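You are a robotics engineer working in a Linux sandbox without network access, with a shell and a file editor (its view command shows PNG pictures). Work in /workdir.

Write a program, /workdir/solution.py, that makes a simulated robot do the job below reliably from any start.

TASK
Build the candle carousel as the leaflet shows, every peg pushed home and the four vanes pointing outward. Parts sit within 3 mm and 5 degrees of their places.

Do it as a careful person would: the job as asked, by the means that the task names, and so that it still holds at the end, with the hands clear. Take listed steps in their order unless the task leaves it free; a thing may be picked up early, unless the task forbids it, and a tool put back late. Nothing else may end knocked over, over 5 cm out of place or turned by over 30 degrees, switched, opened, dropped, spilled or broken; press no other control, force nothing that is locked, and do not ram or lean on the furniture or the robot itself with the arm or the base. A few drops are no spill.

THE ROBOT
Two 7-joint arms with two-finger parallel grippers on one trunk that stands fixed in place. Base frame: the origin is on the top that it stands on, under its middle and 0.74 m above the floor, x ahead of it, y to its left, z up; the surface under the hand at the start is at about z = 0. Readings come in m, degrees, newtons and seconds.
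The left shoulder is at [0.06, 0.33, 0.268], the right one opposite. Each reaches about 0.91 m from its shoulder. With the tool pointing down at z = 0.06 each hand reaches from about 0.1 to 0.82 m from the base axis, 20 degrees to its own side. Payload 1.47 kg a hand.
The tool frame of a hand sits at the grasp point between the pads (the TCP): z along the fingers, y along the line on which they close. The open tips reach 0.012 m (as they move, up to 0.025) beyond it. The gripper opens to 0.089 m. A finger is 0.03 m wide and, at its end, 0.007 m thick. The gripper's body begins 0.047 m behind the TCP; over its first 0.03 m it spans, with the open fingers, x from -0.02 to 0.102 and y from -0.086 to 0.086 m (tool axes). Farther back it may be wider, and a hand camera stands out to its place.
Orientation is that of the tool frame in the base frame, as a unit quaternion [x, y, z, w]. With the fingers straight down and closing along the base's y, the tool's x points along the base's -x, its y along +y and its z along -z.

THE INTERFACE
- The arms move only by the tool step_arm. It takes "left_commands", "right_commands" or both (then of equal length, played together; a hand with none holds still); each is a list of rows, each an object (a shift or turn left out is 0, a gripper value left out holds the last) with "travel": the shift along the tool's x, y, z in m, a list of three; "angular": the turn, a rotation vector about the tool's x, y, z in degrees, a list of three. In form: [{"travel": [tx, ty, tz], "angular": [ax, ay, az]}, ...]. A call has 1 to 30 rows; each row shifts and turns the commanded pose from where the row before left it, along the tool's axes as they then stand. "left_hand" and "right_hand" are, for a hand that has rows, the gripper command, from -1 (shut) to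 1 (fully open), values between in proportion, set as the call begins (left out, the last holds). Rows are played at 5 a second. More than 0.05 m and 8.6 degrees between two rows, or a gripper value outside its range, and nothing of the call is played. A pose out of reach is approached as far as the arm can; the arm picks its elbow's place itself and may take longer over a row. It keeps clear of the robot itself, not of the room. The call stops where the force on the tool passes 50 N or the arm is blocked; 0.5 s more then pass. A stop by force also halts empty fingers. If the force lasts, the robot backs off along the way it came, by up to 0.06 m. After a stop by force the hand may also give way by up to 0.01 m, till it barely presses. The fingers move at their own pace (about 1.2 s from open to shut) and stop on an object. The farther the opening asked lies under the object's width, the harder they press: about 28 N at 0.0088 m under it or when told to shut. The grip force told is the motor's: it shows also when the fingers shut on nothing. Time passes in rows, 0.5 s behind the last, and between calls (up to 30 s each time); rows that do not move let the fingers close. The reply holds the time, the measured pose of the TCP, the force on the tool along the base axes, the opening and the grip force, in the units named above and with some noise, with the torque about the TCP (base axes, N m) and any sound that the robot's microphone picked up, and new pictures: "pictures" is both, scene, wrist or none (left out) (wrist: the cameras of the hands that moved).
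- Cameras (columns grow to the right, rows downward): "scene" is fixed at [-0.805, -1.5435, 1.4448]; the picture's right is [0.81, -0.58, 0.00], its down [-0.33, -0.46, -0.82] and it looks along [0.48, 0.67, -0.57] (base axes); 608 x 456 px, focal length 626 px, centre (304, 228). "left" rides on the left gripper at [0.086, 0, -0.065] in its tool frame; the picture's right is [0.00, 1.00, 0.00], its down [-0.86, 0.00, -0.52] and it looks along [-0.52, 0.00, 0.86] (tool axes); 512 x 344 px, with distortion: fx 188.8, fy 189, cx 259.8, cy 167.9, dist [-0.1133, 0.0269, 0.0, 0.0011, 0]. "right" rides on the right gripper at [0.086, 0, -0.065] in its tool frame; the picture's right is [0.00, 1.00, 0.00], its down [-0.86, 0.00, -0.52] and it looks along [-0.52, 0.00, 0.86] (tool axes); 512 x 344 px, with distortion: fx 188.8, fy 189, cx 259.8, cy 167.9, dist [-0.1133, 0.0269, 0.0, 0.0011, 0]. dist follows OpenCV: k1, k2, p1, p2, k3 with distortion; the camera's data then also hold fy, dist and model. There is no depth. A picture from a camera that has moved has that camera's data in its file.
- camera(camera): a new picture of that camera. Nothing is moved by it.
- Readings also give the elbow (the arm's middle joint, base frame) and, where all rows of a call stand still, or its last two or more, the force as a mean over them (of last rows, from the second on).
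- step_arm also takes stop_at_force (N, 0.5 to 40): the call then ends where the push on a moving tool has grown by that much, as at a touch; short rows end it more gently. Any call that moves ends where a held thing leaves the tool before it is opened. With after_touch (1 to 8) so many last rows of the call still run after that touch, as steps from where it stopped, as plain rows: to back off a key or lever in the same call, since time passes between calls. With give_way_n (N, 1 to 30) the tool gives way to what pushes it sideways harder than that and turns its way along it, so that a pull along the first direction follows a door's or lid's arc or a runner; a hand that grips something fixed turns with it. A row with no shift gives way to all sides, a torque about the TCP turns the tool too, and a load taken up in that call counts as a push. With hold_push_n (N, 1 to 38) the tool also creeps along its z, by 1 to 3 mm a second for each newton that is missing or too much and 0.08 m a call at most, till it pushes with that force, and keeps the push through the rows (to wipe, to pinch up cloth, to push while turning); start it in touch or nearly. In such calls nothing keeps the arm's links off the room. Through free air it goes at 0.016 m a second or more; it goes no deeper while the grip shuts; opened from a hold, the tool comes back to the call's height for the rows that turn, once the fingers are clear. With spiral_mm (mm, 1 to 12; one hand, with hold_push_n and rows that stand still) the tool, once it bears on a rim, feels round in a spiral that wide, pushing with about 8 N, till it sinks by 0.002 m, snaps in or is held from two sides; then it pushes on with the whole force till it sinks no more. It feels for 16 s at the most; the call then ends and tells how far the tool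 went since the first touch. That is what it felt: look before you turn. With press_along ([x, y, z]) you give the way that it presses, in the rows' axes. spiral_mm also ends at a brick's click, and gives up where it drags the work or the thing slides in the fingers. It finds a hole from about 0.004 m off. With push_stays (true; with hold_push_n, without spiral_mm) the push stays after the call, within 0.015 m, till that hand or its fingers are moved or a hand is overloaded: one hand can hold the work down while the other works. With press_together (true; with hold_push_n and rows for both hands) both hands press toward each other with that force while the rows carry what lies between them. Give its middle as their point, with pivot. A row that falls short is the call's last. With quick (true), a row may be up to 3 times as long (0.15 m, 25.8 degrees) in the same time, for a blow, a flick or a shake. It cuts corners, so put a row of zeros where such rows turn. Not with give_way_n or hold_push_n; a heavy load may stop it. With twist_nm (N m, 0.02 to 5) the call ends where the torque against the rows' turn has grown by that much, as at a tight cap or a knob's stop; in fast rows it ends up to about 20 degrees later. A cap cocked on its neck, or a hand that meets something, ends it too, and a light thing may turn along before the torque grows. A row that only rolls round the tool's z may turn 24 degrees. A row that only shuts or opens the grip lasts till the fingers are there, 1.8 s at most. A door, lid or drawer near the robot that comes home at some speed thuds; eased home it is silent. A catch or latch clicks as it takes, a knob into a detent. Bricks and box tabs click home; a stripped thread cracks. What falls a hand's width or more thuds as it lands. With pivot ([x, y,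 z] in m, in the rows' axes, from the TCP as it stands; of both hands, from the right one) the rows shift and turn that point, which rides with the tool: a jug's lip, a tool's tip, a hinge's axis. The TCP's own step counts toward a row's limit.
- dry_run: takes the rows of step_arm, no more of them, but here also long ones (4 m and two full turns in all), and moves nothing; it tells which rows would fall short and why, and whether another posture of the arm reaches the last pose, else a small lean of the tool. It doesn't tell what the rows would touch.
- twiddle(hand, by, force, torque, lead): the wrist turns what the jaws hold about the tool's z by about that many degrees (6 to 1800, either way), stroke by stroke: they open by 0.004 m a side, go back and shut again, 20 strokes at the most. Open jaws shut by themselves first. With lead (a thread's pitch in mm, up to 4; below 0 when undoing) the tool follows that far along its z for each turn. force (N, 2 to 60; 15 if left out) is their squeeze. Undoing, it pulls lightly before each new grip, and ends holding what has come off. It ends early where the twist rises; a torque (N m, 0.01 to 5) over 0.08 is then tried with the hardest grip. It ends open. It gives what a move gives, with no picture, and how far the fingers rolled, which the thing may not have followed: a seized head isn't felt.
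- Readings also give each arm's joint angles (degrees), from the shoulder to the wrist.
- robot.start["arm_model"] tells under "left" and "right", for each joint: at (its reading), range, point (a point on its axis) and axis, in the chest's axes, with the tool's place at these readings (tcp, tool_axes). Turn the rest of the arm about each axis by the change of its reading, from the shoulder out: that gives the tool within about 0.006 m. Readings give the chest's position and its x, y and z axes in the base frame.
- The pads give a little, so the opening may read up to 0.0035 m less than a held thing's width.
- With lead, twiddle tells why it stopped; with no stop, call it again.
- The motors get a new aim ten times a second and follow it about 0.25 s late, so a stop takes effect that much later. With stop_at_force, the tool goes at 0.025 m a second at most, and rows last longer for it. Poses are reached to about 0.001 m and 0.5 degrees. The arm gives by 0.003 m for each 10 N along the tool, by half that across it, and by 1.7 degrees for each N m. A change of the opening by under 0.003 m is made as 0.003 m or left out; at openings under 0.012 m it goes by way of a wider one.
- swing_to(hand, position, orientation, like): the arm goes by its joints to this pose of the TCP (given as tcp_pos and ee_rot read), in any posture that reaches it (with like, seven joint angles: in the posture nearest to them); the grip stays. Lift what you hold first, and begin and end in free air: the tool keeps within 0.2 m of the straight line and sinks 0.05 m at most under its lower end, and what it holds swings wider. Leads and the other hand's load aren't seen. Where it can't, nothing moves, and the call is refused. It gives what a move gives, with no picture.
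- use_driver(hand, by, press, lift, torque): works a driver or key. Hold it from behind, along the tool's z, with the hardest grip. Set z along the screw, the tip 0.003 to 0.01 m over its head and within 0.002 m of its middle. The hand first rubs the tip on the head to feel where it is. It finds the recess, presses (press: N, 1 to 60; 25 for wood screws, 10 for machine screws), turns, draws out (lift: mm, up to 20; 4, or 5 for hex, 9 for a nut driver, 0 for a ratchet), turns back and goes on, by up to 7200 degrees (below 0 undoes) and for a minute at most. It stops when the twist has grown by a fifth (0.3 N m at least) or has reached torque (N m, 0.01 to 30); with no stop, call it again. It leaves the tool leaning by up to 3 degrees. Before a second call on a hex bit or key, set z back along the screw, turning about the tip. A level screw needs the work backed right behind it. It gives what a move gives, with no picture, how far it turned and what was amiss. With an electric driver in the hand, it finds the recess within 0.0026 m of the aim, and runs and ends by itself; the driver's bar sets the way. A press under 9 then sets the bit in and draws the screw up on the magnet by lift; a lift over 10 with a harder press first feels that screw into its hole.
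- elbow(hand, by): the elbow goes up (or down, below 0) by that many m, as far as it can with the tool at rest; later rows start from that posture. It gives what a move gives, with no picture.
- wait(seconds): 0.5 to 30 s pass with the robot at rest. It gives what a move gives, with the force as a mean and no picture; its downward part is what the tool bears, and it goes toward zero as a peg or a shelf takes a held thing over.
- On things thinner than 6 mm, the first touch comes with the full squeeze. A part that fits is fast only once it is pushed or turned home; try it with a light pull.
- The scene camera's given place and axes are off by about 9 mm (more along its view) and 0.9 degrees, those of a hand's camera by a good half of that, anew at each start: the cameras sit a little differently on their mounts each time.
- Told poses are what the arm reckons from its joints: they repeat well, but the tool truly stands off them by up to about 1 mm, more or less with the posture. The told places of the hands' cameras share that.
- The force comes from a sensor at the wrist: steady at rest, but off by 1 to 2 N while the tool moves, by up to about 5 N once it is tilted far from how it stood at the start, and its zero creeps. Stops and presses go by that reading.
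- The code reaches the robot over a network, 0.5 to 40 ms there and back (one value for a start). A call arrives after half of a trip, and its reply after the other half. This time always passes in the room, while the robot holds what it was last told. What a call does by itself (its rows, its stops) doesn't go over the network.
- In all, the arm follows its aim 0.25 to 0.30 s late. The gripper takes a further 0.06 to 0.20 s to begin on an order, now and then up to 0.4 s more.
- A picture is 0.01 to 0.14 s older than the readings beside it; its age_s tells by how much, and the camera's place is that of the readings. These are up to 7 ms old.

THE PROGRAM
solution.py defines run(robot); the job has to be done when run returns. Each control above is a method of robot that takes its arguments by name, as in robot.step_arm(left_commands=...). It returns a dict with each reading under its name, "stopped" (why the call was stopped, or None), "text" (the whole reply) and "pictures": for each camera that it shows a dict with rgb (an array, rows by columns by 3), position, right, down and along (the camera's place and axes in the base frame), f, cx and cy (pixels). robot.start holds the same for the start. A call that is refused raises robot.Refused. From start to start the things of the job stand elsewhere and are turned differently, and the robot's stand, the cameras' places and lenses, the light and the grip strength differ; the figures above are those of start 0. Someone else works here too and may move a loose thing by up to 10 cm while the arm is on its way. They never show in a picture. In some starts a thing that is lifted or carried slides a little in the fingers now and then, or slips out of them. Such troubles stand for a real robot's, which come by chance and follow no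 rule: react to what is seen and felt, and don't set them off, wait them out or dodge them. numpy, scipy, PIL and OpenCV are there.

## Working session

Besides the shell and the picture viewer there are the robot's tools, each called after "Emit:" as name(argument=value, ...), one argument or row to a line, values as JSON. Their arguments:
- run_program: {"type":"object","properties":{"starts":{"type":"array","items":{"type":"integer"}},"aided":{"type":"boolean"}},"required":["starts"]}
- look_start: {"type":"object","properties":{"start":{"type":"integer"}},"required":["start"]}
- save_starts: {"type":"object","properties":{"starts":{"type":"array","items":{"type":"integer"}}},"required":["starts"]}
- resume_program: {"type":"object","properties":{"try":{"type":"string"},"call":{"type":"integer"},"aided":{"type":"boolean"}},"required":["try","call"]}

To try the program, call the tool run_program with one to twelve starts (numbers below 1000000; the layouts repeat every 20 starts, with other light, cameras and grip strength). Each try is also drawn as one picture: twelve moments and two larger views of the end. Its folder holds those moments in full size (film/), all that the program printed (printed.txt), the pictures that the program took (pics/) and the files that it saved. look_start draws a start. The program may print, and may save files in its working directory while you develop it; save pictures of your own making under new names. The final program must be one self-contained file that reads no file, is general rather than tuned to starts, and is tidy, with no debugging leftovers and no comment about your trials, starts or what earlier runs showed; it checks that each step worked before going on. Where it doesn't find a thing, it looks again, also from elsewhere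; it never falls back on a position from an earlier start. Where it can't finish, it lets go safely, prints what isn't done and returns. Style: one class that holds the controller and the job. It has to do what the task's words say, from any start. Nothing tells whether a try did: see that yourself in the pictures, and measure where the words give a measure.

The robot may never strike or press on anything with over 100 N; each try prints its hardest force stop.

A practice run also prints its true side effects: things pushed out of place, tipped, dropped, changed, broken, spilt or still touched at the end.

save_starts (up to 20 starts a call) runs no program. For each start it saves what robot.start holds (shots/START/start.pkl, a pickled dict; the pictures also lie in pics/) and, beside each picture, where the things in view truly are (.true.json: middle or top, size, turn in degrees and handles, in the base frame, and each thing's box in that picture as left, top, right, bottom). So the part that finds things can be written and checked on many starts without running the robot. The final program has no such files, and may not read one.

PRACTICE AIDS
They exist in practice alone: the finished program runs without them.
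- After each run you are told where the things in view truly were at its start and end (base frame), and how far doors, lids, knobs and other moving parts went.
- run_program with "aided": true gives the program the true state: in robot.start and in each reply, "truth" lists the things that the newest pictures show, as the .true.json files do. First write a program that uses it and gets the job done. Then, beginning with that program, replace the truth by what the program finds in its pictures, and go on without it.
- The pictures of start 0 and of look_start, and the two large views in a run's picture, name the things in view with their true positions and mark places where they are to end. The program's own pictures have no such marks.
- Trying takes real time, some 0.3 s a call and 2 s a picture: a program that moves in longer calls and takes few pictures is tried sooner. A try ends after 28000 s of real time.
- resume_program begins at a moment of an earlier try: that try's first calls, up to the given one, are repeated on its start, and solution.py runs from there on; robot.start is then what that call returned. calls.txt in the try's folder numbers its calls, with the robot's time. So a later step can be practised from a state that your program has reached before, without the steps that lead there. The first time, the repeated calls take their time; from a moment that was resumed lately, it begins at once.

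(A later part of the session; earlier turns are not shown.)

```bash
cd /workdir && cat build.py dev/hook.py dev/lab.py dev/ed.py dev/g4.py dev/sumr.py; ls dev runs | head -150
```

```text
import glob,sys
s='\n\n\n'.join(open(f).read().strip('\n') for f in sorted(glob.glob('/workdir/src/[a-g]_*.py')))+'\n'
if len(sys.argv)>1:
    s+=f"\n\nHOOK={sys.argv[1]!r}\nexec(compile(open('/workdir/dev/hook.py').read(),'hook.py','exec'))\n"
open('/workdir/solution.py','w').write(s); compile(s,'solution.py','exec'); print(len(s.split('\n')),'lines')
import os,time,pickle,traceback,re
try:
    import threadpoolctl; threadpoolctl.threadpool_limits(1)
except Exception: pass
cv2.setNumThreads(1)
np.set_printoptions(precision=1,suppress=True,linewidth=200,floatmode='fixed')
LOG=open('log.txt','w',buffering=1); G=Record(t=0,truth={},views=[],depth=0,job=None,dry=0)
NAMES={'carousel base':'base','tree spindle':'spindle','turned pillar':'pillar','yoke bar':'yoke','rotor hub':'hub','wooden vane':'vane','carousel candle':'candle','parts board':'board'}
MID=dict(base=(0,0,15.5),spindle=(0,0,90),pillar=(0,0,69),yoke=(0,0,8),hub=(0,0,10),vane=(42.5,0,1.5),candle=(0,0,37.5),board=(0,0,14))
def log(*a): print('%6.1f %5.1f'%(G.t,time.process_time()),' '*G.depth,*a,file=LOG)
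def versus(t,pose=None):
    pose=t.pose if pose is None else pose
    c=carry(pose,MID[t.kind.name]); o=[x for x in G.truth or [] if NAMES.get(x['name'])==t.kind.name]
    s=f"{t.kind.name} {c.round().astype(int)} yaw {heading(pose[:3,0]):.0f} tilt {lean(pose):.1f}"
    if o:
        x=min(o,key=lambda x:np.linalg.norm(np.array(x['centre'])*1000-c)); s+=f" err {c-np.array(x['centre'])*1000} true {x.get('yaw') or 0:.0f}/{x.get('tilt') or 0:.1f}"
    return s+" sc %.2f n %.0f c %.2f"%(getattr(t,'score',-1),getattr(t,'shown',-1),getattr(t,'colour',-1))
def brief(p): 
    return f"{p[:3,3].round().astype(int)} yaw {heading(-p[:3,0]):.0f} tilt {180-lean(p):.0f}"
def snap(t): return dict(kind=t.kind.name,pose=t.pose,held=t.held,home=t.home)
def state(j): return dict(things=[snap(t) for t in j.things],surveyed=getattr(j.things[1],'surveyed',None) if j.things else None,surveys=j.surveys,hands=[dict(mount=h.mount,told_mount=h.told_mount,offset=h.offset,pose=h.pose,opening=h.opening,roll=h.roll,calibrated=h.calibrated,load=h.load and snap(h.load),site=getattr(h,'site',None),gripped=getattr(h,'gripped',None),grasp=h.load and [g is h.grasp for g in h.load.kind.grasps].index(True)) for h in j.hands])
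def unsnap(d):
    t=make_thing(KINDS[d['kind']],d['pose'],d['held']); t.home=d['home']; return t
def restore(j,s):
    j.things=[unsnap(d) for d in s['things']]; j.surveys=s['surveys']
    if j.things: j.things[1].surveyed=s['surveyed']
    for h,d in zip(j.hands,s['hands']):
        h.mount,h.offset,h.calibrated,h.site=d['mount'],d['offset'],d['calibrated'],d['site']; h.told_mount=d.get('told_mount',MOUNT); h.pose=h.told@h.offset; h.gripped=d.get('gripped',d['load'] and d['load']['pose'])
        h.view=Record(lens=(188.8,189,259.8,167.9,-0.1133,0.0269,0,0.0011,0),image=np.zeros((344,512)),camera=h)
        h.tries=0; h.load=d['load'] and unsnap(d['load']); h.grasp=h.load and h.load.kind.grasps[d['grasp']]
class Spy:
    def __init__(s,r): s.r=r; s.start=r.start; s.Refused=r.Refused; s.n=0
    def __getattr__(s,name):
        def call(**kw):
            s.n+=1; rep=getattr(s.r,name)(**kw); G.t=rep.get('t',G.t); G.rep=rep
            if rep.get('truth'): G.truth=rep['truth']
            if name=='dry_run':
                G.dry+=1
                if 'every row' not in rep['text']: log('dry',rep['text'][:230].replace('\n',' '))
            else:
                o=[l for l in rep['text'].split('\n') if not(l.split(':')[0].split('_')[0] in('left','right','t','truth') or 'joints allow' in l or l.startswith('hardest press') or l.startswith(('chest','pictures','the force is')))]
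                if o: log('NOTE',' | '.join(o)[:300])
                if rep.get('stopped') or 'leant on' in rep['text']:
                    log('STOP call',s.n,*[f"{k}={np.round(rep[k],3).tolist()}" for k in rep if any(w in k for w in('tcp_pos','ee_rot','ft_force','moment','joint','elbow','width')) and k.split('_')[0]+'_commands' in kw])
            return rep
        return call
def wrapm(name,before=None,after=None):
    f=getattr(CarouselBuilder,name)
    def g(self,*a,**k):
        if before: before(self,*a,**k)
        G.depth+=1
        try: r=f(self,*a,**k)
        except Exception as e:
            G.depth-=1
            if not getattr(e,'told',0): e.told=1; log('!!',name,repr(e))
            raise
        G.depth-=1
        if after: after(self,r,*a,**k)
        return r
    setattr(CarouselBuilder,name,g)
def after_look(j,v,h):
    p=G.rep['pictures'][h.name]; v.index=len(G.views)
    G.views.append(dict(png=cv2.imencode('.png',np.asarray(p['rgb']),[cv2.IMWRITE_PNG_COMPRESSION,1])[1],tool=v.tool,lens=v.lens,opening=v.opening,hand=j.hands.index(h) if 0 else int(h.side<0),state=state(j),truth=G.truth,call=j.robot.n)); log('look',v.index,h.name,brief(h.pose))
wrapm('look',after=after_look)
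def after_survey(j,r):
    log('mounts',*[to_twist(inverse(h.told_mount)@h.mount) for h in j.hands],'told',*[(h.told_mount-MOUNT)[:3,3] for h in j.hands])
    for t in j.things: log('  ',versus(t),'HOME'*bool(t.home))
wrapm('survey',lambda j:log('survey'),after_survey)
def mark(j,what):
    log('==',what,'call',j.robot.n); G.marks[j.robot.n]=state(j)
G.marks={}
wrapm('pick',lambda j,k:mark(j,'pick '+k.name))
wrapm('deliver',lambda j,h:mark(j,'deliver '+h.name))
wrapm('plan_pick',after=lambda j,r,k:log('plan',r and (r.hand.name,brief(r.pose),'site',r.grasp.site.round().tolist(),'w',r.grasp.width,r.opening,'ho',r.grasp.handovers,'cost %.1f'%r.cost),'dry',G.dry))
wrapm('seat',lambda j,h,p:log('seat',brief(p.pose),'cost %.1f'%p.cost),lambda j,r,h,p:log('seated',versus(j.things[-1])))
wrapm('plan_meeting',after=lambda j,r,g,t:log('meeting',r and (brief(r.pose),brief(r.pose@t.pose),'cost %.1f %.1f'%(r.cost,t.cost))))
wrapm('take',after=lambda j,r,h,t,p,o:log('took w %.1f'%h.opening,'F',h.force))
wrapm('true_rotor',lambda j:mark(j,'true'),lambda j,r:log('truing',r))
wrapm('set_down',lambda j,h:log('set_down'))
def b_load(j,h,v): G.was=h.load.pose
wrapm('sight_load',b_load,lambda j,r,h,v:log('load',versus(G.best,h.pose@h.load.pose),'moved',to_twist(shift(*-carry(G.was,h.site))@h.load.pose@inverse(G.was)@shift(*carry(G.was,h.site)))))
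wrapm('sight_carousel',after=lambda j,r,*a:log('sight',' ; '.join(versus(t) for t in j.things if t.kind.name=='base' or t.home and t.kind.name in('spindle','hub'))))
def b_feed(j,h,goal,*a): G.trace=[]; G.goal=goal; G.f0=h.force; G.tip=np.zeros(3)
def b_settle(j,h,goal,tip=np.zeros(3)): G.tip=tip; G.n0=j.robot.n
def a_settle(j,r,h,goal,*a):
    if G.goal is not None: G.trace.append('[%d:%.1f,%.1f]'%(j.robot.n-G.n0,*carry(turn('z',-heading(G.goal[:3,0])),carry(h.pose,G.tip)-carry(G.goal,G.tip))[:2]))
wrapm('settle',b_settle,a_settle)
def a_feed(j,r,h,goal,*a): log('feed',r,' '.join(G.trace)); G.goal=None
G.goal=None
wrapm('feed',b_feed,a_feed)
_play=CarouselBuilder.play
def play(j,h,poses,rest=1,**k):
    r=_play(j,h,poses,rest,**k)
    if G.goal is not None:
        d=carry(h.pose,G.tip)-carry(G.goal,G.tip); f=h.force-G.f0; R=turn('z',-heading(G.goal[:3,0])); d=carry(R,d); f=carry(R,f)
        if np.abs(f).max()>.9: G.trace.append('(%.1f,%.1f,%.1f|%.1f,%.1f,%.1f)'%(*d,*f))
    elif len(poses) and apart(h.pose,poses[-1])[0]>2: log('residual',apart(h.pose,poses[-1]))
    return r
CarouselBuilder.play=play
_conv=convincing
def convincing(t):
    r=_conv(t); G.best=t
    if t and hasattr(t,'kind') and not t.held and (G.depth<=2 and G.inpick or not r and t.colour>.4): log('seen' if r else 'unconvincing',versus(t))
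    return r
G.inpick=0
wrapm('take',lambda j,*a:setattr(G,'inpick',1),lambda j,*a:setattr(G,'inpick',0))
def run(robot):
    global MOST_SETBACKS
    spy=Spy(robot); j=G.job=CarouselBuilder(spy); env=dict(globals(),j=j,spy=spy)
    try:
        for part in HOOK.split(';'):
            if part.startswith('most='): MOST_SETBACKS=int(part[5:])
            if part.startswith('from='):
                r,n=part[5:].split(':'); restore(j,pickle.load(open(f'/workdir/runs/{r}/views.pkl','rb'))[1][int(n)]); spy.n=int(n)
                sv=j.survey; j.survey=lambda: setattr(j,'survey',sv); rc=j.recover; j.recover=lambda: setattr(j,'recover',rc)
            if part.startswith('exec='): exec(open('/workdir/dev/'+part[5:]).read(),env)
        j.build()
    except SystemExit: pass
    except Exception: traceback.print_exc(file=LOG); print(traceback.format_exc()[-600:])
    finally:
        log('end calls',spy.n,'views',len(G.views)); pickle.dump((G.views,G.marks),open('views.pkl','wb'))
import os; os.environ['OMP_NUM_THREADS']='1'; os.environ['OPENBLAS_NUM_THREADS']='1'
import pickle,glob,time,json,sys
for f in sorted(glob.glob('/workdir/src/[a-g]*.py')): exec(compile(open(f).read(),f,'exec'))
from show import sheet
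np.set_printoptions(precision=2,suppress=True,linewidth=170)
def load(run): return pickle.load(open('/workdir/runs/'+run+'/log.pkl','rb'))
def camrec(x=None):
    m=MOUNT.copy()
    if x is not None: m=shift(*x[:3])@m@from_twist(np.r_[0,0,0,x[3:]])
    return Record(mount=m)
def raw_view(p,cam):
    u,_,v=np.linalg.svd(np.array([p['right'],p['down'],p['along']]).T); T=np.eye(4); T[:3,:3]=u@v; T[:3,3]=np.array(p['position'])*1000
    return Record(image=p['rgb'].astype(np.float32)/255,rgb=p['rgb'],lens=(p['f'],p['fy'],p['cx'],p['cy'],*p['dist']),tool=T@inverse(MOUNT),slack=np.eye(4),camera=cam,opening=1000*p.get('width',.089),looks=read_colours(p['rgb']))
COL=[(128,128,128),(255,255,255),(255,128,0),(0,255,255),(255,0,255),(0,255,0),(0,0,255),(0,200,255),(255,255,0),(255,0,128),(200,200,200),(50,50,50)]
def overlay(view,things,s=3,box=None,only=None,flip=True):
    m=cv2.resize(view.rgb[:,:,::-1],None,fx=s,fy=s,interpolation=cv2.INTER_CUBIC); allp=[]
    for k,t in enumerate(things):
        if only is not None and not any(t is o for o in only): continue
        e=visible_edges(view,things,k,5000)
        if not len(e.points): continue
        px=project(view,carry(in_camera(view,t),e.points)); allp.append(px)
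        for p,w in zip(px,e.sides): cv2.circle(m,tuple(np.int32(((p+.5)*s-.5)*16)),12,(0,255,255) if w[0]!=w[1] else (255,0,255),-1,cv2.LINE_AA,4)
    if box=='auto' and allp:
        p=np.vstack(allp); box=(*np.maximum(p.min(0)-12,0),*(p.max(0)+12))
    if box is not None and box!='auto': b=np.int32(np.array(box)*s); m=m[b[1]:b[3],b[0]:b[2]]
    return m[::-1,::-1].copy() if flip else m

def paint(v):
    k=list(COLOURS); c=np.array([(0,0,0),(235,235,235),(170,110,60),(100,190,240),(30,50,130),(0,200,0),(0,0,255),(0,140,160),(255,120,255),(90,0,90),(0,0,0),(0,0,0)],float)
    return np.uint8(np.einsum('khw,kc->hwc',v.looks[k]/255,c[k]))[::-1,::-1].copy()

NAMES={'carousel base':'base','tree spindle':'spindle','turned pillar':'pillar','yoke bar':'yoke','rotor hub':'hub','wooden vane':'vane','carousel candle':'candle','parts board':'board'}
MID=dict(base=(0,0,15.5),spindle=(0,0,90),pillar=(0,0,69),yoke=(0,0,8),hub=(0,0,10),vane=(42.5,0,1.5),candle=(0,0,37.5),board=(0,0,14))
def truths(L):
    out={}
    for p in L:
        for t in p['truth'] or []:
            if 'centre' in t: out[(t['name'],tuple(np.round(t['centre'],2)))]=t
    return list(out.values())
def versus(t,TR):
    c=carry(t.pose,MID[t.kind.name]); o=[x for x in TR if NAMES.get(x['name'])==t.kind.name]
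    if not o: return 'no truth'
    x=min(o,key=lambda x:np.linalg.norm(np.array(x['centre'])*1000-c))
    return f"{t.kind.name} {c.round(0)} err {(c-np.array(x['centre'])*1000).round(1)} yaw {heading(t.pose[:3,0]):.0f}/{x['yaw']:.0f} tilt {lean(t.pose):.0f}/{x['tilt']:.0f} sc {t.score:.2f} n {t.shown:.0f}"

def unsnap(d):
    t=make_thing(KINDS[d['kind']],d['pose'],d['held']); t.home=d['home']; return t
def runviews(run):
    d=glob.glob('/workdir/runs/'+run+'*')[0] if '_' not in run else '/workdir/runs/'+run
    return pickle.load(open(d+'/views.pkl','rb'))[0]
def getview(V,k,after=False):
    """view k, the things then (or at the next view), the load"""
    d=V[k]; s=V[min(k+after,len(V)-1)]['state']; h=s['hands'][d['hand']]
    rgb=cv2.imdecode(d['png'],cv2.IMREAD_COLOR)
    v=make_view(rgb,d['lens'],d['tool'],Record(mount=h['mount']),d['opening']); v.rgb=rgb; v.truth=d['truth']; v.site=h['site']
    return v,[unsnap(x) for x in s['things']],h['load'] and unsnap(h['load'])
def getjob(V,k):
    d=V[k]; s=d['state']; j=CarouselBuilder.__new__(CarouselBuilder); j.note=lambda r:None; CarouselBuilder.__init__(j,Record(start=None))
    j.things=[unsnap(x) for x in s['things']]
    if j.things: j.things[1].surveyed=s['surveyed']
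    for h,x in zip(j.hands,s['hands']):
        for key in x:
            if key not in('load','grasp'): setattr(h,key,x[key])
        h.gripped=x.get('gripped',x['load'] and x['load']['pose']); h.load=x['load'] and unsnap(x['load']); h.grasp=h.load and h.load.kind.grasps[min(x['grasp'],len(h.load.kind.grasps)-1)]
    h=j.hands[d['hand']]; rgb=cv2.imdecode(d['png'],cv2.IMREAD_COLOR)
    v=make_view(rgb,d['lens'],d['tool'],h,d['opening']); v.rgb=rgb; v.truth=d['truth']
    return j,h,v
def stack(ims,cols=2):
    rows=[]
    for i in range(0,len(ims),cols):
        r=ims[i:i+cols]; H=max(m.shape[0] for m in r); rows.append(np.hstack([np.pad(m,((0,H-m.shape[0]),(0,0),(0,0))) for m in r]))
    w=max(r.shape[1] for r in rows)
    cv2.imwrite('/workdir/pics/a.png',np.vstack([np.pad(r,((0,0),(0,w-r.shape[1]),(0,0))) for r in rows]))
class FakeRobot:
    start=None; Refused=KeyError; n=0
    def dry_run(s,**k): s.n+=1; return dict(text='every row is in reach')
def markjob(run,call,parked=True):
    s=pickle.load(open('/workdir/runs/'+run+'/views.pkl','rb'))[1][call]
    j=CarouselBuilder.__new__(CarouselBuilder); j.note=lambda r:None; CarouselBuilder.__init__(j,FakeRobot())
    j.things=[unsnap(x) for x in s['things']]; j.things[1].surveyed=s['surveyed']
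    for h,x in zip(j.hands,s['hands']):
        for key in x:
            if key not in('load','grasp'): setattr(h,key,x[key])
        h.load=x['load'] and unsnap(x['load']); h.grasp=h.load and h.load.kind.grasps[min(x['grasp'],len(h.load.kind.grasps)-1)]
        h.view=Record(lens=(188.8,189,259.8,167.9,-0.1133,0.0269,0,0.0011,0),image=np.zeros((344,512)),camera=h)
        if parked: h.pose=shift(230, 440 * h.side, 390) @ turn("z", 130 * h.side) @ DOWN; h.roll=0
        h.told=h.pose@inverse(h.offset)
    return j
def brief(p): return f"{p[:3,3].round().astype(int)} yaw {heading(-p[:3,0]):.0f} tilt {180-lean(p):.0f}"
def sub(f,a,b):
    f='/workdir/'+f; s=open(f).read(); assert s.count(a)==1,(s.count(a),f,a); open(f,'w').write(s.replace(a,b))
def between(f,a,b,new):
    f='/workdir/'+f; s=open(f).read(); assert s.count(a)==1,(s.count(a),a); i=s.index(a); j=s.index(b,i+1); open(f,'w').write(s[:i]+new+s[j:])
G='src/g_job.py'
C='src/c_parts.py'; D='src/d_see.py'; F='src/e_find.py'; P='src/f_plan.py'
from lab import *
import lab,collections
j=markjob(sys.argv[1],int(sys.argv[2])); t=[x for x in j.all('vane') if not x.home][0]
print(t.pose.round(2))
_c=lab.cheapest
def ch(options,*tests,patience=4000):
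    if patience<6000: return _c(options,*tests,patience=patience)
    cnt=collections.Counter(); ok=[]
    for o in options:
        k=0
        for f in tests:
            r=f(o)
            if r is None: break
            o.cost+=r; k+=1
        cnt[o.hand.name,tuple(o.grasp.site.round().astype(int).tolist()),o.grasp.width,k]+=1
        if k: ok.append((k,o))
    for k in sorted(cnt): print(k,cnt[k])
    for k,o in sorted(ok,key=lambda x:(-x[0],x[1].cost))[:40]: print(k,o.hand.name,brief(o.pose),o.grasp.site.round(),o.grasp.handovers,o.opening,'%.0f'%o.cost)
lab.cheapest=ch
j.plan_grasp(t)
# python3 dev/sumr.py 029 : setbacks and the last survey's errors of each run
import sys,glob,re,numpy as np
for d in sorted(glob.glob(f'/workdir/runs/{sys.argv[1]}_*')):
    L=open(d+'/log.txt').read().split('\n')
    k=max(i for i,l in enumerate(L) if ' mounts ' in l); z=[]
    for l in L[k+1:]:
        m=re.search(r'err \[(.*?)\]',l)
        if m and 'HOME' in l: z.append(float(m[1].split()[2]))
    print(d[-12:],L[-2][:34],'home',len(z),'z err %.1f..%.1f'%(min(z or [0]),max(z or [0])),'truings',sum('truing True' in l for l in L),'feedfail',sum('feed False' in l for l in L))
    for i,l in enumerate(L):
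        if '!!' in l or 'NOTE' in l and 'changed by as much' not in l or 'Traceback' in l: print('   ',i+1,re.sub(' +',' ',l)[:170])
dev:
G.json
__pycache__
ba.py
c1.py
c2.py
c3.py
c4.py
c5.py
e1.py
e2.py
e3.py
e4.py
e5.py
e6.py
e7.py
e8.py
e9.py
ed.py
fh.py
g1.py
g2.py
g3.py
g4.py
geo.py
hook.py
kit.py
l1.py
l2.py
lab.py
lg.sh
m1.py
m2.py
m3.py
m4.py
m7.py
m8.py
m9.py
mounts.pkl
p1.py
p2.py
p3.py
p4.py
p5.py
p6.py
q1.py
q2.py
q3.py
q4.py
q5.py
q6.py
r1.py
refine.py
s1.py
s2.py
s3.py
s4.py
shapes.py
show.py
sim.py
states.pkl
sumr.py
t1.py
t2.py
t3.py
t4.py
t5.py
t6.py
t7.py
v.py
x1.py
x2.py
x3.py
x4.py
x5.py

runs:
002_start1
003_start1
004_start9
005_start5
006_start5
007_start5
008_start5
009_start5
010_start5
011_start0
012_start100
012_start103
012_start104
012_start106
012_start108
012_start109
012_start112
012_start113
012_start114
012_start117
013_start1
014_start15
014_start3
015_start15
016_start10
016_start15
016_start3
016_start7
017_start7
018_start7
019_start7
020_start1
020_start5
020_start7
021_start200
021_start201
021_start202
021_start204
021_start206
021_start209
021_start211
021_start212
021_start214
021_start217
021_start218
021_start219
022_start200
022_start202
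022_start203
022_start204
022_start208
022_start209
022_start212
022_start213
022_start216
022_start217
023_start208
025_start202
025_start204
025_start208
025_start212
025_start213
025_start217
025_start302
025_start304
025_start305
025_start307
026_start213
027_start213
028_start217
028_start320
028_start321
028_start326
```

```bash
cd /workdir && grep -n "== true" runs/029_start344/log.txt; awk '/== true/{f=1} f' runs/029_start344/log.txt | cut -c1-200 | head -120
```

```text
314:1243.3 128.2  == true call 892
1243.3 128.2  == true call 892
1270.6 132.2     look 91 left [317  26 269] yaw -179 tilt 2
1278.5 132.3    took w 58.0 F [ 0.8 -0.7 -0.3]
1285.3 132.3  truing True
1285.3 132.3  survey
1294.0 132.5   look 92 left [298 171 269] yaw -0 tilt 16
1298.5 132.6   look 93 left [301  66 270] yaw 90 tilt 15
1302.9 132.8   look 94 left [264 199 270] yaw 180 tilt 15
1307.4 132.9   look 95 left [331 165 270] yaw -90 tilt 15
1321.0 133.1   look 96 right [ 295 -169  270] yaw 0 tilt 15
1326.4 133.3   look 97 right [299 -64 270] yaw -90 tilt 15
1330.9 133.4   look 98 right [ 262 -199  270] yaw -180 tilt 15
1335.3 133.6   look 99 right [ 329 -162  270] yaw 90 tilt 15
1335.3 140.5   unconvincing hub [322  26 194] yaw -134 tilt 1.1 err [-2.8  0.7  1.3] true 135/0.0 sc 0.23 n 299 c 0.54
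1335.3 140.8   unconvincing vane [277  68 203] yaw 134 tilt 5.6 err [-5.6 -0.1 -0.3] true 135/2.0 sc 0.11 n 555 c 0.78
1335.3 141.1   unconvincing vane [280 -20 203] yaw -135 tilt 3.1 err [-2.9 -1.7  0.2] true -135/2.0 sc 0.35 n 590 c 0.91
1335.3 141.3   unconvincing vane [366 -17 204] yaw -44 tilt 3.9 err [-3.0  1.1  1.4] true -45/3.0 sc 0.27 n 506 c 0.91
1335.3 141.6   unconvincing vane [365  68 206] yaw 41 tilt 2.4 err [-3.3  0.0  2.5] true 45/3.0 sc 0.21 n 474 c 0.79
1335.3 142.2   unconvincing hub [326  26 194] yaw -40 tilt 0.6 err [0.9 0.6 0.8] true 135/0.0 sc 0.31 n 988 c 0.54
1335.3 154.8   unconvincing vane [ 465 -399   23] yaw -178 tilt 19.6 err [  96.1 -381.3 -179.5] true -45/3.0 sc 0.32 n 246 c 0.62
1335.3 156.8   unconvincing vane [ 461 -405   19] yaw -174 tilt 65.5 err [  91.7 -387.4 -184.5] true -45/3.0 sc 0.37 n 239 c 0.65
1335.3 158.6   unconvincing vane [ 251 -401   31] yaw 169 tilt 95.9 err [ -32.4 -383.1 -172.3] true -135/2.0 sc 0.39 n 165 c 0.68
1335.3 158.6  mounts [-1.9  3.4 -3.1 -0.5  0.0  0.4] [-0.0  0.1 -4.6  0.2 -0.2  0.8] told [0.0 0.0 0.0] [0.0 0.0 0.0]
1335.3 158.6     board [341  26  14] yaw -0 tilt 0.0 err [0.6 0.5 0.0] true -90/0.0 sc 0.81 n 6167 c -1.00 
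1335.3 158.6     base [326  25  28] yaw -90 tilt 0.1 err [ 0.7  0.5 -0.0] true -90/0.0 sc 0.66 n 1657 c 0.78 
1335.3 158.6     spindle [325  25 119] yaw -121 tilt 0.9 err [-0.0  0.2  0.6] true -121/0.0 sc 0.47 n 31 c 0.89 HOME
1335.3 158.6     pillar [325 -24  99] yaw 0 tilt 0.3 err [0.3 0.7 0.7] true -90/0.0 sc 0.83 n 82 c 0.98 HOME
1335.3 158.6     pillar [325  76  99] yaw 90 tilt 0.8 err [0.3 0.8 0.8] true -1/0.0 sc 0.78 n 106 c 0.96 HOME
1335.3 158.6     yoke [326  25 162] yaw -90 tilt 0.6 err [0.8 0.3 1.1] true 90/0.0 sc 0.82 n 148 c 0.94 HOME
1335.3 158.6     candle [273 -18  66] yaw 105 tilt 0.2 err [0.4 1.2 0.4] true 15/0.0 sc 0.00 n 0 c 0.89 HOME
1335.3 158.6     candle [378  69  67] yaw 120 tilt 0.2 err [ 1.0 -0.2  0.6] true 30/0.0 sc 0.00 n 0 c 0.91 HOME
1335.3 158.6     candle [273  69  67] yaw -150 tilt 0.2 err [0.4 1.1 0.7] true 120/0.0 sc 0.90 n 19 c 0.92 HOME
1335.3 158.6     candle [378 -18  66] yaw 30 tilt 0.7 err [0.8 0.7 0.4] true -59/0.0 sc 0.89 n 18 c 0.92 HOME
1335.3 158.6     vane [276 -18 202] yaw -134 tilt 4.7 err [-6.5 -0.2 -1.1] true -135/2.0 sc 0.88 n 126 c 0.93 
1335.3 158.6  == pick hub call 943
1367.8 158.6   plan None dry 146
1367.8 158.6  !! pick RuntimeError('no hub is in sight that a hand can take')
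1367.8 158.6  survey
1373.5 158.8   look 100 left [248 108 270] yaw 45 tilt 15
1378.0 158.9   look 101 left [255 197 270] yaw 135 tilt 15
1382.2 159.1   look 102 left [327  63 270] yaw -145 tilt 15
1386.3 159.2   look 103 left [254 198 270] yaw -70 tilt 15
1400.2 159.4   look 104 right [ 245 -104  270] yaw -45 tilt 15
1404.7 159.5   look 105 right [ 253 -195  270] yaw -135 tilt 15
1408.9 159.6   look 106 right [325 -61 270] yaw 145 tilt 15
1413.0 159.7   look 107 right [ 251 -196  269] yaw 70 tilt 15
1413.0 165.2   unconvincing candle [273 -18  66] yaw 105 tilt 0.1 err [0.3 1.0 0.2] true 15/0.0 sc 0.53 n 107 c 0.47
1413.0 165.3   unconvincing candle [378  69  67] yaw 120 tilt 0.2 err [ 1.0 -0.2  0.7] true 30/0.0 sc 0.62 n 82 c 0.55
1413.0 166.7   unconvincing yoke [325  25 162] yaw -90 tilt 0.3 err [0.4 0.4 1.0] true 90/0.0 sc 0.48 n 466 c 0.41
1413.0 167.4   unconvincing candle [378  69  66] yaw -90 tilt 0.5 err [ 1.0 -0.2  0.1] true 30/0.0 sc 0.62 n 83 c 0.53
1413.0 167.7   unconvincing candle [273 -18  66] yaw -90 tilt 0.7 err [ 0.3  1.1 -0.5] true 15/0.0 sc 0.52 n 104 c 0.47
1413.0 168.1   unconvincing hub [326  25 194] yaw -40 tilt 0.6 err [1.0 0.5 0.7] true 135/0.0 sc 0.36 n 608 c 0.60
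1413.0 186.2   unconvincing vane [456  53   4] yaw 131 tilt 24.1 err [  87.8  -15.3 -198.5] true 45/3.0 sc 0.01 n 7 c 0.43
1413.0 193.3   unconvincing candle [241 443  46] yaw -156 tilt 107.8 err [-32.4 375.2 -19.6] true 120/0.0 sc 0.32 n 51 c 0.91
1413.0 193.4   unconvincing candle [273 447  58] yaw -105 tilt 2.5 err [ -0.4 378.7  -7.8] true 120/0.0 sc 0.29 n 83 c 0.77
1413.0 193.5   unconvincing candle [222 445  45] yaw -154 tilt 70.4 err [-51.1 376.6 -20.9] true 120/0.0 sc 0.28 n 62 c 0.80
1413.0 193.6   unconvincing candle [ 98 446  57] yaw -165 tilt 4.6 err [-175.0  378.3   -9.2] true 120/0.0 sc 0.17 n 100 c 0.75
1413.0 193.7   unconvincing candle [124 437  44] yaw -75 tilt 79.3 err [-148.8  369.0  -22.5] true 120/0.0 sc 0.19 n 106 c 0.68
1413.0 193.7  mounts [-1.9  3.4 -3.1 -0.5  0.0  0.4] [-0.0  0.1 -4.6  0.2 -0.2  0.8] told [0.0 0.0 0.0] [0.0 0.0 0.0]
1413.0 193.7     board [341  25  14] yaw -0 tilt 0.0 err [0.6 0.4 0.0] true -90/0.0 sc 0.80 n 6215 c -1.00 
1413.0 193.7     base [326  25  28] yaw -90 tilt 0.2 err [ 0.6  0.3 -0.3] true -90/0.0 sc 0.56 n 1921 c 0.72 
1413.0 193.7     spindle [326  26 119] yaw -121 tilt 0.3 err [0.9 0.6 0.6] true -121/0.0 sc 0.47 n 31 c 0.89 HOME
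1413.0 193.7     pillar [325 -25  99] yaw 0 tilt 0.2 err [0.4 0.4 0.7] true -90/0.0 sc 0.83 n 82 c 0.98 HOME
1413.0 193.7     pillar [325  75  99] yaw 90 tilt 0.5 err [0.5 0.3 0.9] true -1/0.0 sc 0.78 n 106 c 0.96 HOME
1413.0 193.7     candle [273  69  67] yaw -150 tilt 0.2 err [0.3 1.1 0.6] true 120/0.0 sc 0.90 n 19 c 0.92 HOME
1413.0 193.7     candle [378 -18  66] yaw 30 tilt 0.8 err [0.9 0.6 0.5] true -59/0.0 sc 0.89 n 18 c 0.92 HOME
1413.0 193.7     vane [284 -17 204] yaw -135 tilt 2.6 err [0.5 0.8 0.7] true -135/2.0 sc 0.88 n 126 c 0.93 
1413.0 193.7     candle [273 -18  60] yaw 18 tilt 179.7 err [ 0.4  0.8 -5.9] true 15/0.0 sc 0.67 n 111 c 0.55 
1413.0 193.7  == pick yoke call 967
1449.9 193.7   plan None dry 146
1449.9 193.7  !! pick RuntimeError('no yoke is in sight that a hand can take')
1449.9 193.7  survey
1457.0 193.9   look 108 left [297 169 270] yaw -0 tilt 15
1461.5 194.0   look 109 left [301  66 270] yaw 90 tilt 15
1465.9 194.1   look 110 left [265 200 270] yaw 180 tilt 15
1470.3 194.3   look 111 left [331 165 270] yaw -90 tilt 15
1483.7 194.4   look 112 right [ 295 -169  270] yaw 0 tilt 15
1488.2 194.6   look 113 right [299 -65 270] yaw -90 tilt 15
1492.6 194.7   look 114 right [ 262 -198  270] yaw -180 tilt 15
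1498.0 194.8   look 115 right [ 329 -162  270] yaw 90 tilt 15
1498.0 199.9   unconvincing spindle [326  26 119] yaw -121 tilt 0.5 err [1.1 0.8 0.7] true -121/0.0 sc 0.38 n 605 c 0.52
1498.0 202.7   unconvincing spindle [326  26 119] yaw -121 tilt 0.5 err [1.1 0.9 0.5] true -121/0.0 sc 0.32 n 754 c 0.50
1498.0 203.0   unconvincing pillar [366 241  82] yaw -0 tilt 0.3 err [ 40.9 165.7 -16.1] true -1/0.0 sc 0.09 n 209 c 0.45
1498.0 203.3   unconvincing pillar [365 295  82] yaw -0 tilt 1.3 err [ 39.9 219.8 -16.2] true -1/0.0 sc 0.12 n 171 c 0.51
1498.0 204.3   unconvincing pillar [325 -24  98] yaw -90 tilt 0.1 err [0.5 1.0 0.2] true -90/0.0 sc 0.39 n 318 c 0.42
1498.0 204.7   unconvincing yoke [326  25 162] yaw -90 tilt 1.8 err [0.7 0.3 0.9] true 90/0.0 sc 0.46 n 659 c 0.47
1498.0 205.8   unconvincing hub [326  26 194] yaw -40 tilt 0.5 err [0.9 0.7 1.0] true 135/0.0 sc 0.35 n 834 c 0.59
1498.0 222.1   unconvincing spindle [326  26 119] yaw -1 tilt 1.0 err [1.1 1.4 0.7] true -121/0.0 sc 0.32 n 757 c 0.50
1498.0 222.9   unconvincing spindle [354 -28  16] yaw 44 tilt 99.9 err [  28.8  -52.8 -102.1] true -121/0.0 sc 0.22 n 196 c 0.61
1498.0 233.0   unconvincing vane [ 246 -405   23] yaw -17 tilt 105.0 err [ -37.2 -386.7 -179.7] true -135/2.0 sc 0.29 n 258 c 0.58
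1498.0 240.4   unconvincing pillar [ 423 -396   36] yaw 21 tilt 74.1 err [  97.5 -371.3  -61.9] true -90/0.0 sc 0.38 n 283 c 0.57
1498.0 240.8   unconvincing pillar [325  16  35] yaw 90 tilt 78.2 err [  0.0  40.9 -63.2] true -90/0.0 sc 0.27 n 204 c 0.69
1498.0 241.1  mounts [-1.9  3.4 -3.1 -0.5  0.0  0.4] [-0.0  0.1 -4.6  0.2 -0.2  0.8] told [0.0 0.0 0.0] [0.0 0.0 0.0]
1498.0 241.1     board [341  25  14] yaw -0 tilt 0.0 err [ 0.6  0.4 -0.0] true -90/0.0 sc 0.74 n 6585 c -1.00 
1498.0 241.1     base [326  25  28] yaw -90 tilt 0.2 err [ 0.6  0.4 -0.1] true -90/0.0 sc 0.55 n 2213 c 0.63 
1498.0 241.1     candle [273  69  67] yaw -150 tilt 0.1 err [0.4 1.2 1.0] true 120/0.0 sc 0.90 n 19 c 0.92 HOME
1498.0 241.1     candle [378 -19  67] yaw 30 tilt 1.1 err [0.8 0.4 0.7] true -59/0.0 sc 0.89 n 18 c 0.92 HOME
1498.0 241.1     vane [284 -17 204] yaw -135 tilt 2.3 err [0.5 0.6 1.0] true -135/2.0 sc 0.88 n 126 c 0.93 
1498.0 241.1     candle [273 -18  60] yaw 18 tilt 179.3 err [ 0.4  1.2 -6.0] true 15/0.0 sc 0.67 n 111 c 0.55 
1498.0 241.1     candle [378  69  66] yaw -90 tilt 0.4 err [ 1.0 -0.2  0.3] true 30/0.0 sc 0.70 n 114 c 0.63 HOME
1498.0 241.1  == pick spindle call 990
1535.3 241.1   plan None dry 146
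1535.3 241.1  !! pick RuntimeError('no spindle is in sight that a hand can take')
1535.3 241.1  survey
1541.2 241.3   look 116 left [247 107 270] yaw 45 tilt 15
1545.7 241.4   look 117 left [254 197 269] yaw 135 tilt 15
1550.0 241.6   look 118 left [327  62 271] yaw -145 tilt 15
1554.0 241.7   look 119 left [254 198 271] yaw -70 tilt 15
1565.2 241.8   residual [2.3 0.5]
1567.6 241.9   look 120 right [ 246 -104  270] yaw -45 tilt 15
1572.0 242.0   look 121 right [ 252 -195  270] yaw -135 tilt 15
1576.3 242.2   look 122 right [324 -61 270] yaw 145 tilt 15
1581.3 242.3   look 123 right [ 251 -197  270] yaw 70 tilt 15
1581.3 244.7   unconvincing base [326  25  28] yaw -90 tilt 0.2 err [0.7 0.2 0.2] true -90/0.0 sc 0.42 n 2654 c 0.53
1581.3 245.8  !! survey RuntimeError('the base is not in sight')
1581.3 245.8  survey
1598.8 246.0   look 124 left [297 170 270] yaw -0 tilt 15
1604.2 246.1   look 125 left [301  67 271] yaw 90 tilt 15
1608.6 246.2   look 126 left [265 200 271] yaw 180 tilt 15
1614.1 246.4   look 127 left [330 164 271] yaw -90 tilt 15
```

```bash
cd /workdir && cat dev/s3.py dev/s4.py dev/sim.py; grep -n "== pick vane" runs/029_start340/log.txt | head -20
```

```text
# the job's first survey, offline
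from lab import *
import lab
def survey_views(run):
    j=CarouselBuilder.__new__(CarouselBuilder); j.note=lambda r:None; CarouselBuilder.__init__(j,Record(start=None)); views=[]
    if os.path.exists(f'/workdir/runs/{run}/log.pkl'):
        L=load(run)[:8]
        for p in L:
            T=shift(*1000*np.array(p['position'])); T[:3,:3]=np.array([p['right'],p['down'],p['along']]).T
            v=make_view(p['rgb'],(p['f'],p['fy'],p['cx'],p['cy'],*p['dist']),rigid(T)@inverse(MOUNT),j.hands[p['cam']=='right'],89); v.rgb=p['rgb']; views.append(v)
    else:
        L=runviews(run)[:8]
        for d in L:
            rgb=cv2.imdecode(d['png'],1); v=make_view(rgb,d['lens'],d['tool'],j.hands[d['hand']],d['opening']); v.rgb=rgb; views.append(v)
    return j,views,[x for d in L for x in d['truth'] or [] if 'centre' in x]
if __name__=='__main__':
  verbose=sys.argv[1]=='-v'
  for run in sys.argv[1+verbose:]:
    j,views,TR=survey_views(run); t0=time.time()
    j.find_board_and_base(views); t1=time.time()
    if verbose:
        _tp=lab.try_pose
        def tp(*a,**k):
            t=_tp(*a,**k); print('%.1f'%(time.time()-t1),'g',heading(a[3][:3,0]).round(),lean(a[3]).round(),versus(t,TR),'c %.2f m %.0f'%(t.colour,t.merit)); return t
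        lab.try_pose=tp
    j.find_parts(views)
    print('==',run,'t %.0f %.0f'%(t1-t0,time.time()-t1),'missing',[n for n in ORDER if j.missing(KINDS[n])],'rss',__import__('resource').getrusage(0).ru_maxrss//1024,'min sc %.2f c %.2f'%(min(t.score for t in j.things),min(t.colour for t in j.things[1:])),flush=True)
    for t in j.things[1:]:
        c=carry(t.pose,MID[t.kind.name]); e=min([np.linalg.norm(c-1000*np.array(x['centre'])) for x in TR if NAMES.get(x['name'])==t.kind.name] or [99])
        if e>3.5 or t.score<.55 or t.kind.name=='vane' and lean(t.pose)>5: print('   ',versus(t,TR),'c %.2f'%t.colour,flush=True)
# store first surveys as states
from s3 import *
out=pickle.load(open('states.pkl','rb')) if os.path.exists('states.pkl') else {}
for run in sys.argv[1:]:
    k=int(run.split('start')[1])%20
    j,views,TR=survey_views(run); j.find_board_and_base(views); j.find_parts(views)
    out[k]=[dict(kind=t.kind.name,pose=t.pose,held=False,home=t.home) for t in j.things]; print(k,len(out[k]),flush=True)
    pickle.dump(out,open('states.pkl','wb'))
# planning only: the whole job from stored first surveys
from lab import *
import lab
S=pickle.load(open('states.pkl','rb')); verbose='-v' in sys.argv
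def tl(p): return '%.0f'%(180-lean(p))
for k in [int(a) for a in sys.argv[1:] if a[0]!='-'] or sorted(S):
    j=CarouselBuilder.__new__(CarouselBuilder); j.note=lambda r:None; CarouselBuilder.__init__(j,FakeRobot())
    for h in j.hands: h.view=Record(lens=(188.8,189,259.8,167.9,-0.1133,0.0269,0,0.0011,0),image=np.zeros((344,512)),camera=h)
    j.things=[unsnap(x) for x in S[k]]; out=[]; t0=time.process_time()
    if '-vanes' in sys.argv:
        for n in ORDER[:-1]:
            for t in j.all(n): t.pose=j.free_seats(t.kind)[0].pose; t.home=True
    def move(h,pose): h.pose=h.told=pose
    def play(h,poses,rest=1,**kw):
        if len(poses): move(h,poses[-1])
    j.play=play
    for h in j.hands: h.roll=0; h.opening=89; move(h,shift(230, 440 * h.side, 390) @ turn("z", 130 * h.side) @ DOWN)
    try:
      while j.undone():
        kind=KINDS[j.undone()[0]]
        for h in j.hands: j.park(h)
        p=j.plan_pick(kind)
        if p is None: out.append('NO PLAN '+kind.name); pickle.dump([dict(kind=t.kind.name,pose=t.pose,held=False,home=t.home) for t in j.things],open(f'/tmp/dead{k}.pkl','wb')); break
        h=p.hand; s=f"{kind.name[:2]}{h.name[0].upper()}{tl(p.pose)}{'s'*bool(p.grasp.skew)}"
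        if verbose: print(kind.name,h.name,brief(p.pose),p.grasp.site,p.opening,'%.1f'%p.cost)
        h.opening=p.opening; j.travel(h,backed(p.pose))
        j.things=[t for t in j.things if t is not p.thing]; h.load=make_thing(kind,inverse(p.grasp.hold)@p.grasp.pose@inverse(p.pose)@p.thing.pose,True); h.grasp=p.grasp; h.opening=p.grasp.width
        move(h,shift(z=60)@p.pose)
        while h.grasp.handovers:
            j.prospects={}; tk=j.plan_taking_over(h,h.load,h.grasp); m=tk and j.plan_meeting(h,tk)
            if not m: raise RuntimeError(s+' NO MEETING')
            j.travel(h,m.pose); g=h; h=j.other(g); h.opening=tk.opening; j.travel(h,backed(m.pose@tk.pose)); move(h,m.pose@tk.pose)
            h.load=make_thing(kind,inverse(tk.pose)@g.load.pose,True); h.grasp=tk.grasp; h.opening=h.grasp.width; g.load=None; move(g,backed(g.pose)); j.park(g); s+='[x%.0f]>H%.0f'%(g.grasp.site[0],m.cost)
        st=j.plan_seating(h,h.load,h.grasp)
        if not st: out.append(s+' NO SEAT'); break
        if verbose: print('   seat',brief(st.pose),'%.1f'%st.cost)
        j.travel(h,shift(z=kind.entry+kind.hover)@st.pose@shift(y=kind.aside))
        t=make_thing(kind,st.pose@h.load.pose); t.home=True; j.things.append(t); h.load=None; move(h,backed(st.pose)); h.opening=89 if crowding(j.obstacles(h),[h.pose],89,6) is not None else 25
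        out.append(s+'/%s:%.0f'%(tl(st.pose),p.cost))
    except RuntimeError as e: out.append(repr(e))
    print(k,' '.join(out),'cpu %.0f'%(time.process_time()-t0),flush=True)
184: 785.1  89.2  == pick vane call 551
205: 854.4  93.7  == pick vane call 603
222: 918.1  97.7  == pick vane call 654
239: 981.4 101.8  == pick vane call 703
271:1068.2 118.3  == pick vane call 754
299:1145.4 133.9  == pick vane call 794
327:1212.0 149.8  == pick vane call 832
355:1283.5 165.9  == pick vane call 875
383:1354.7 183.8  == pick vane call 918
411:1427.7 201.0  == pick vane call 958
439:1493.7 215.8  == pick vane call 999
468:1564.7 232.3  == pick vane call 1041
497:1634.0 250.7  == pick vane call 1083
```

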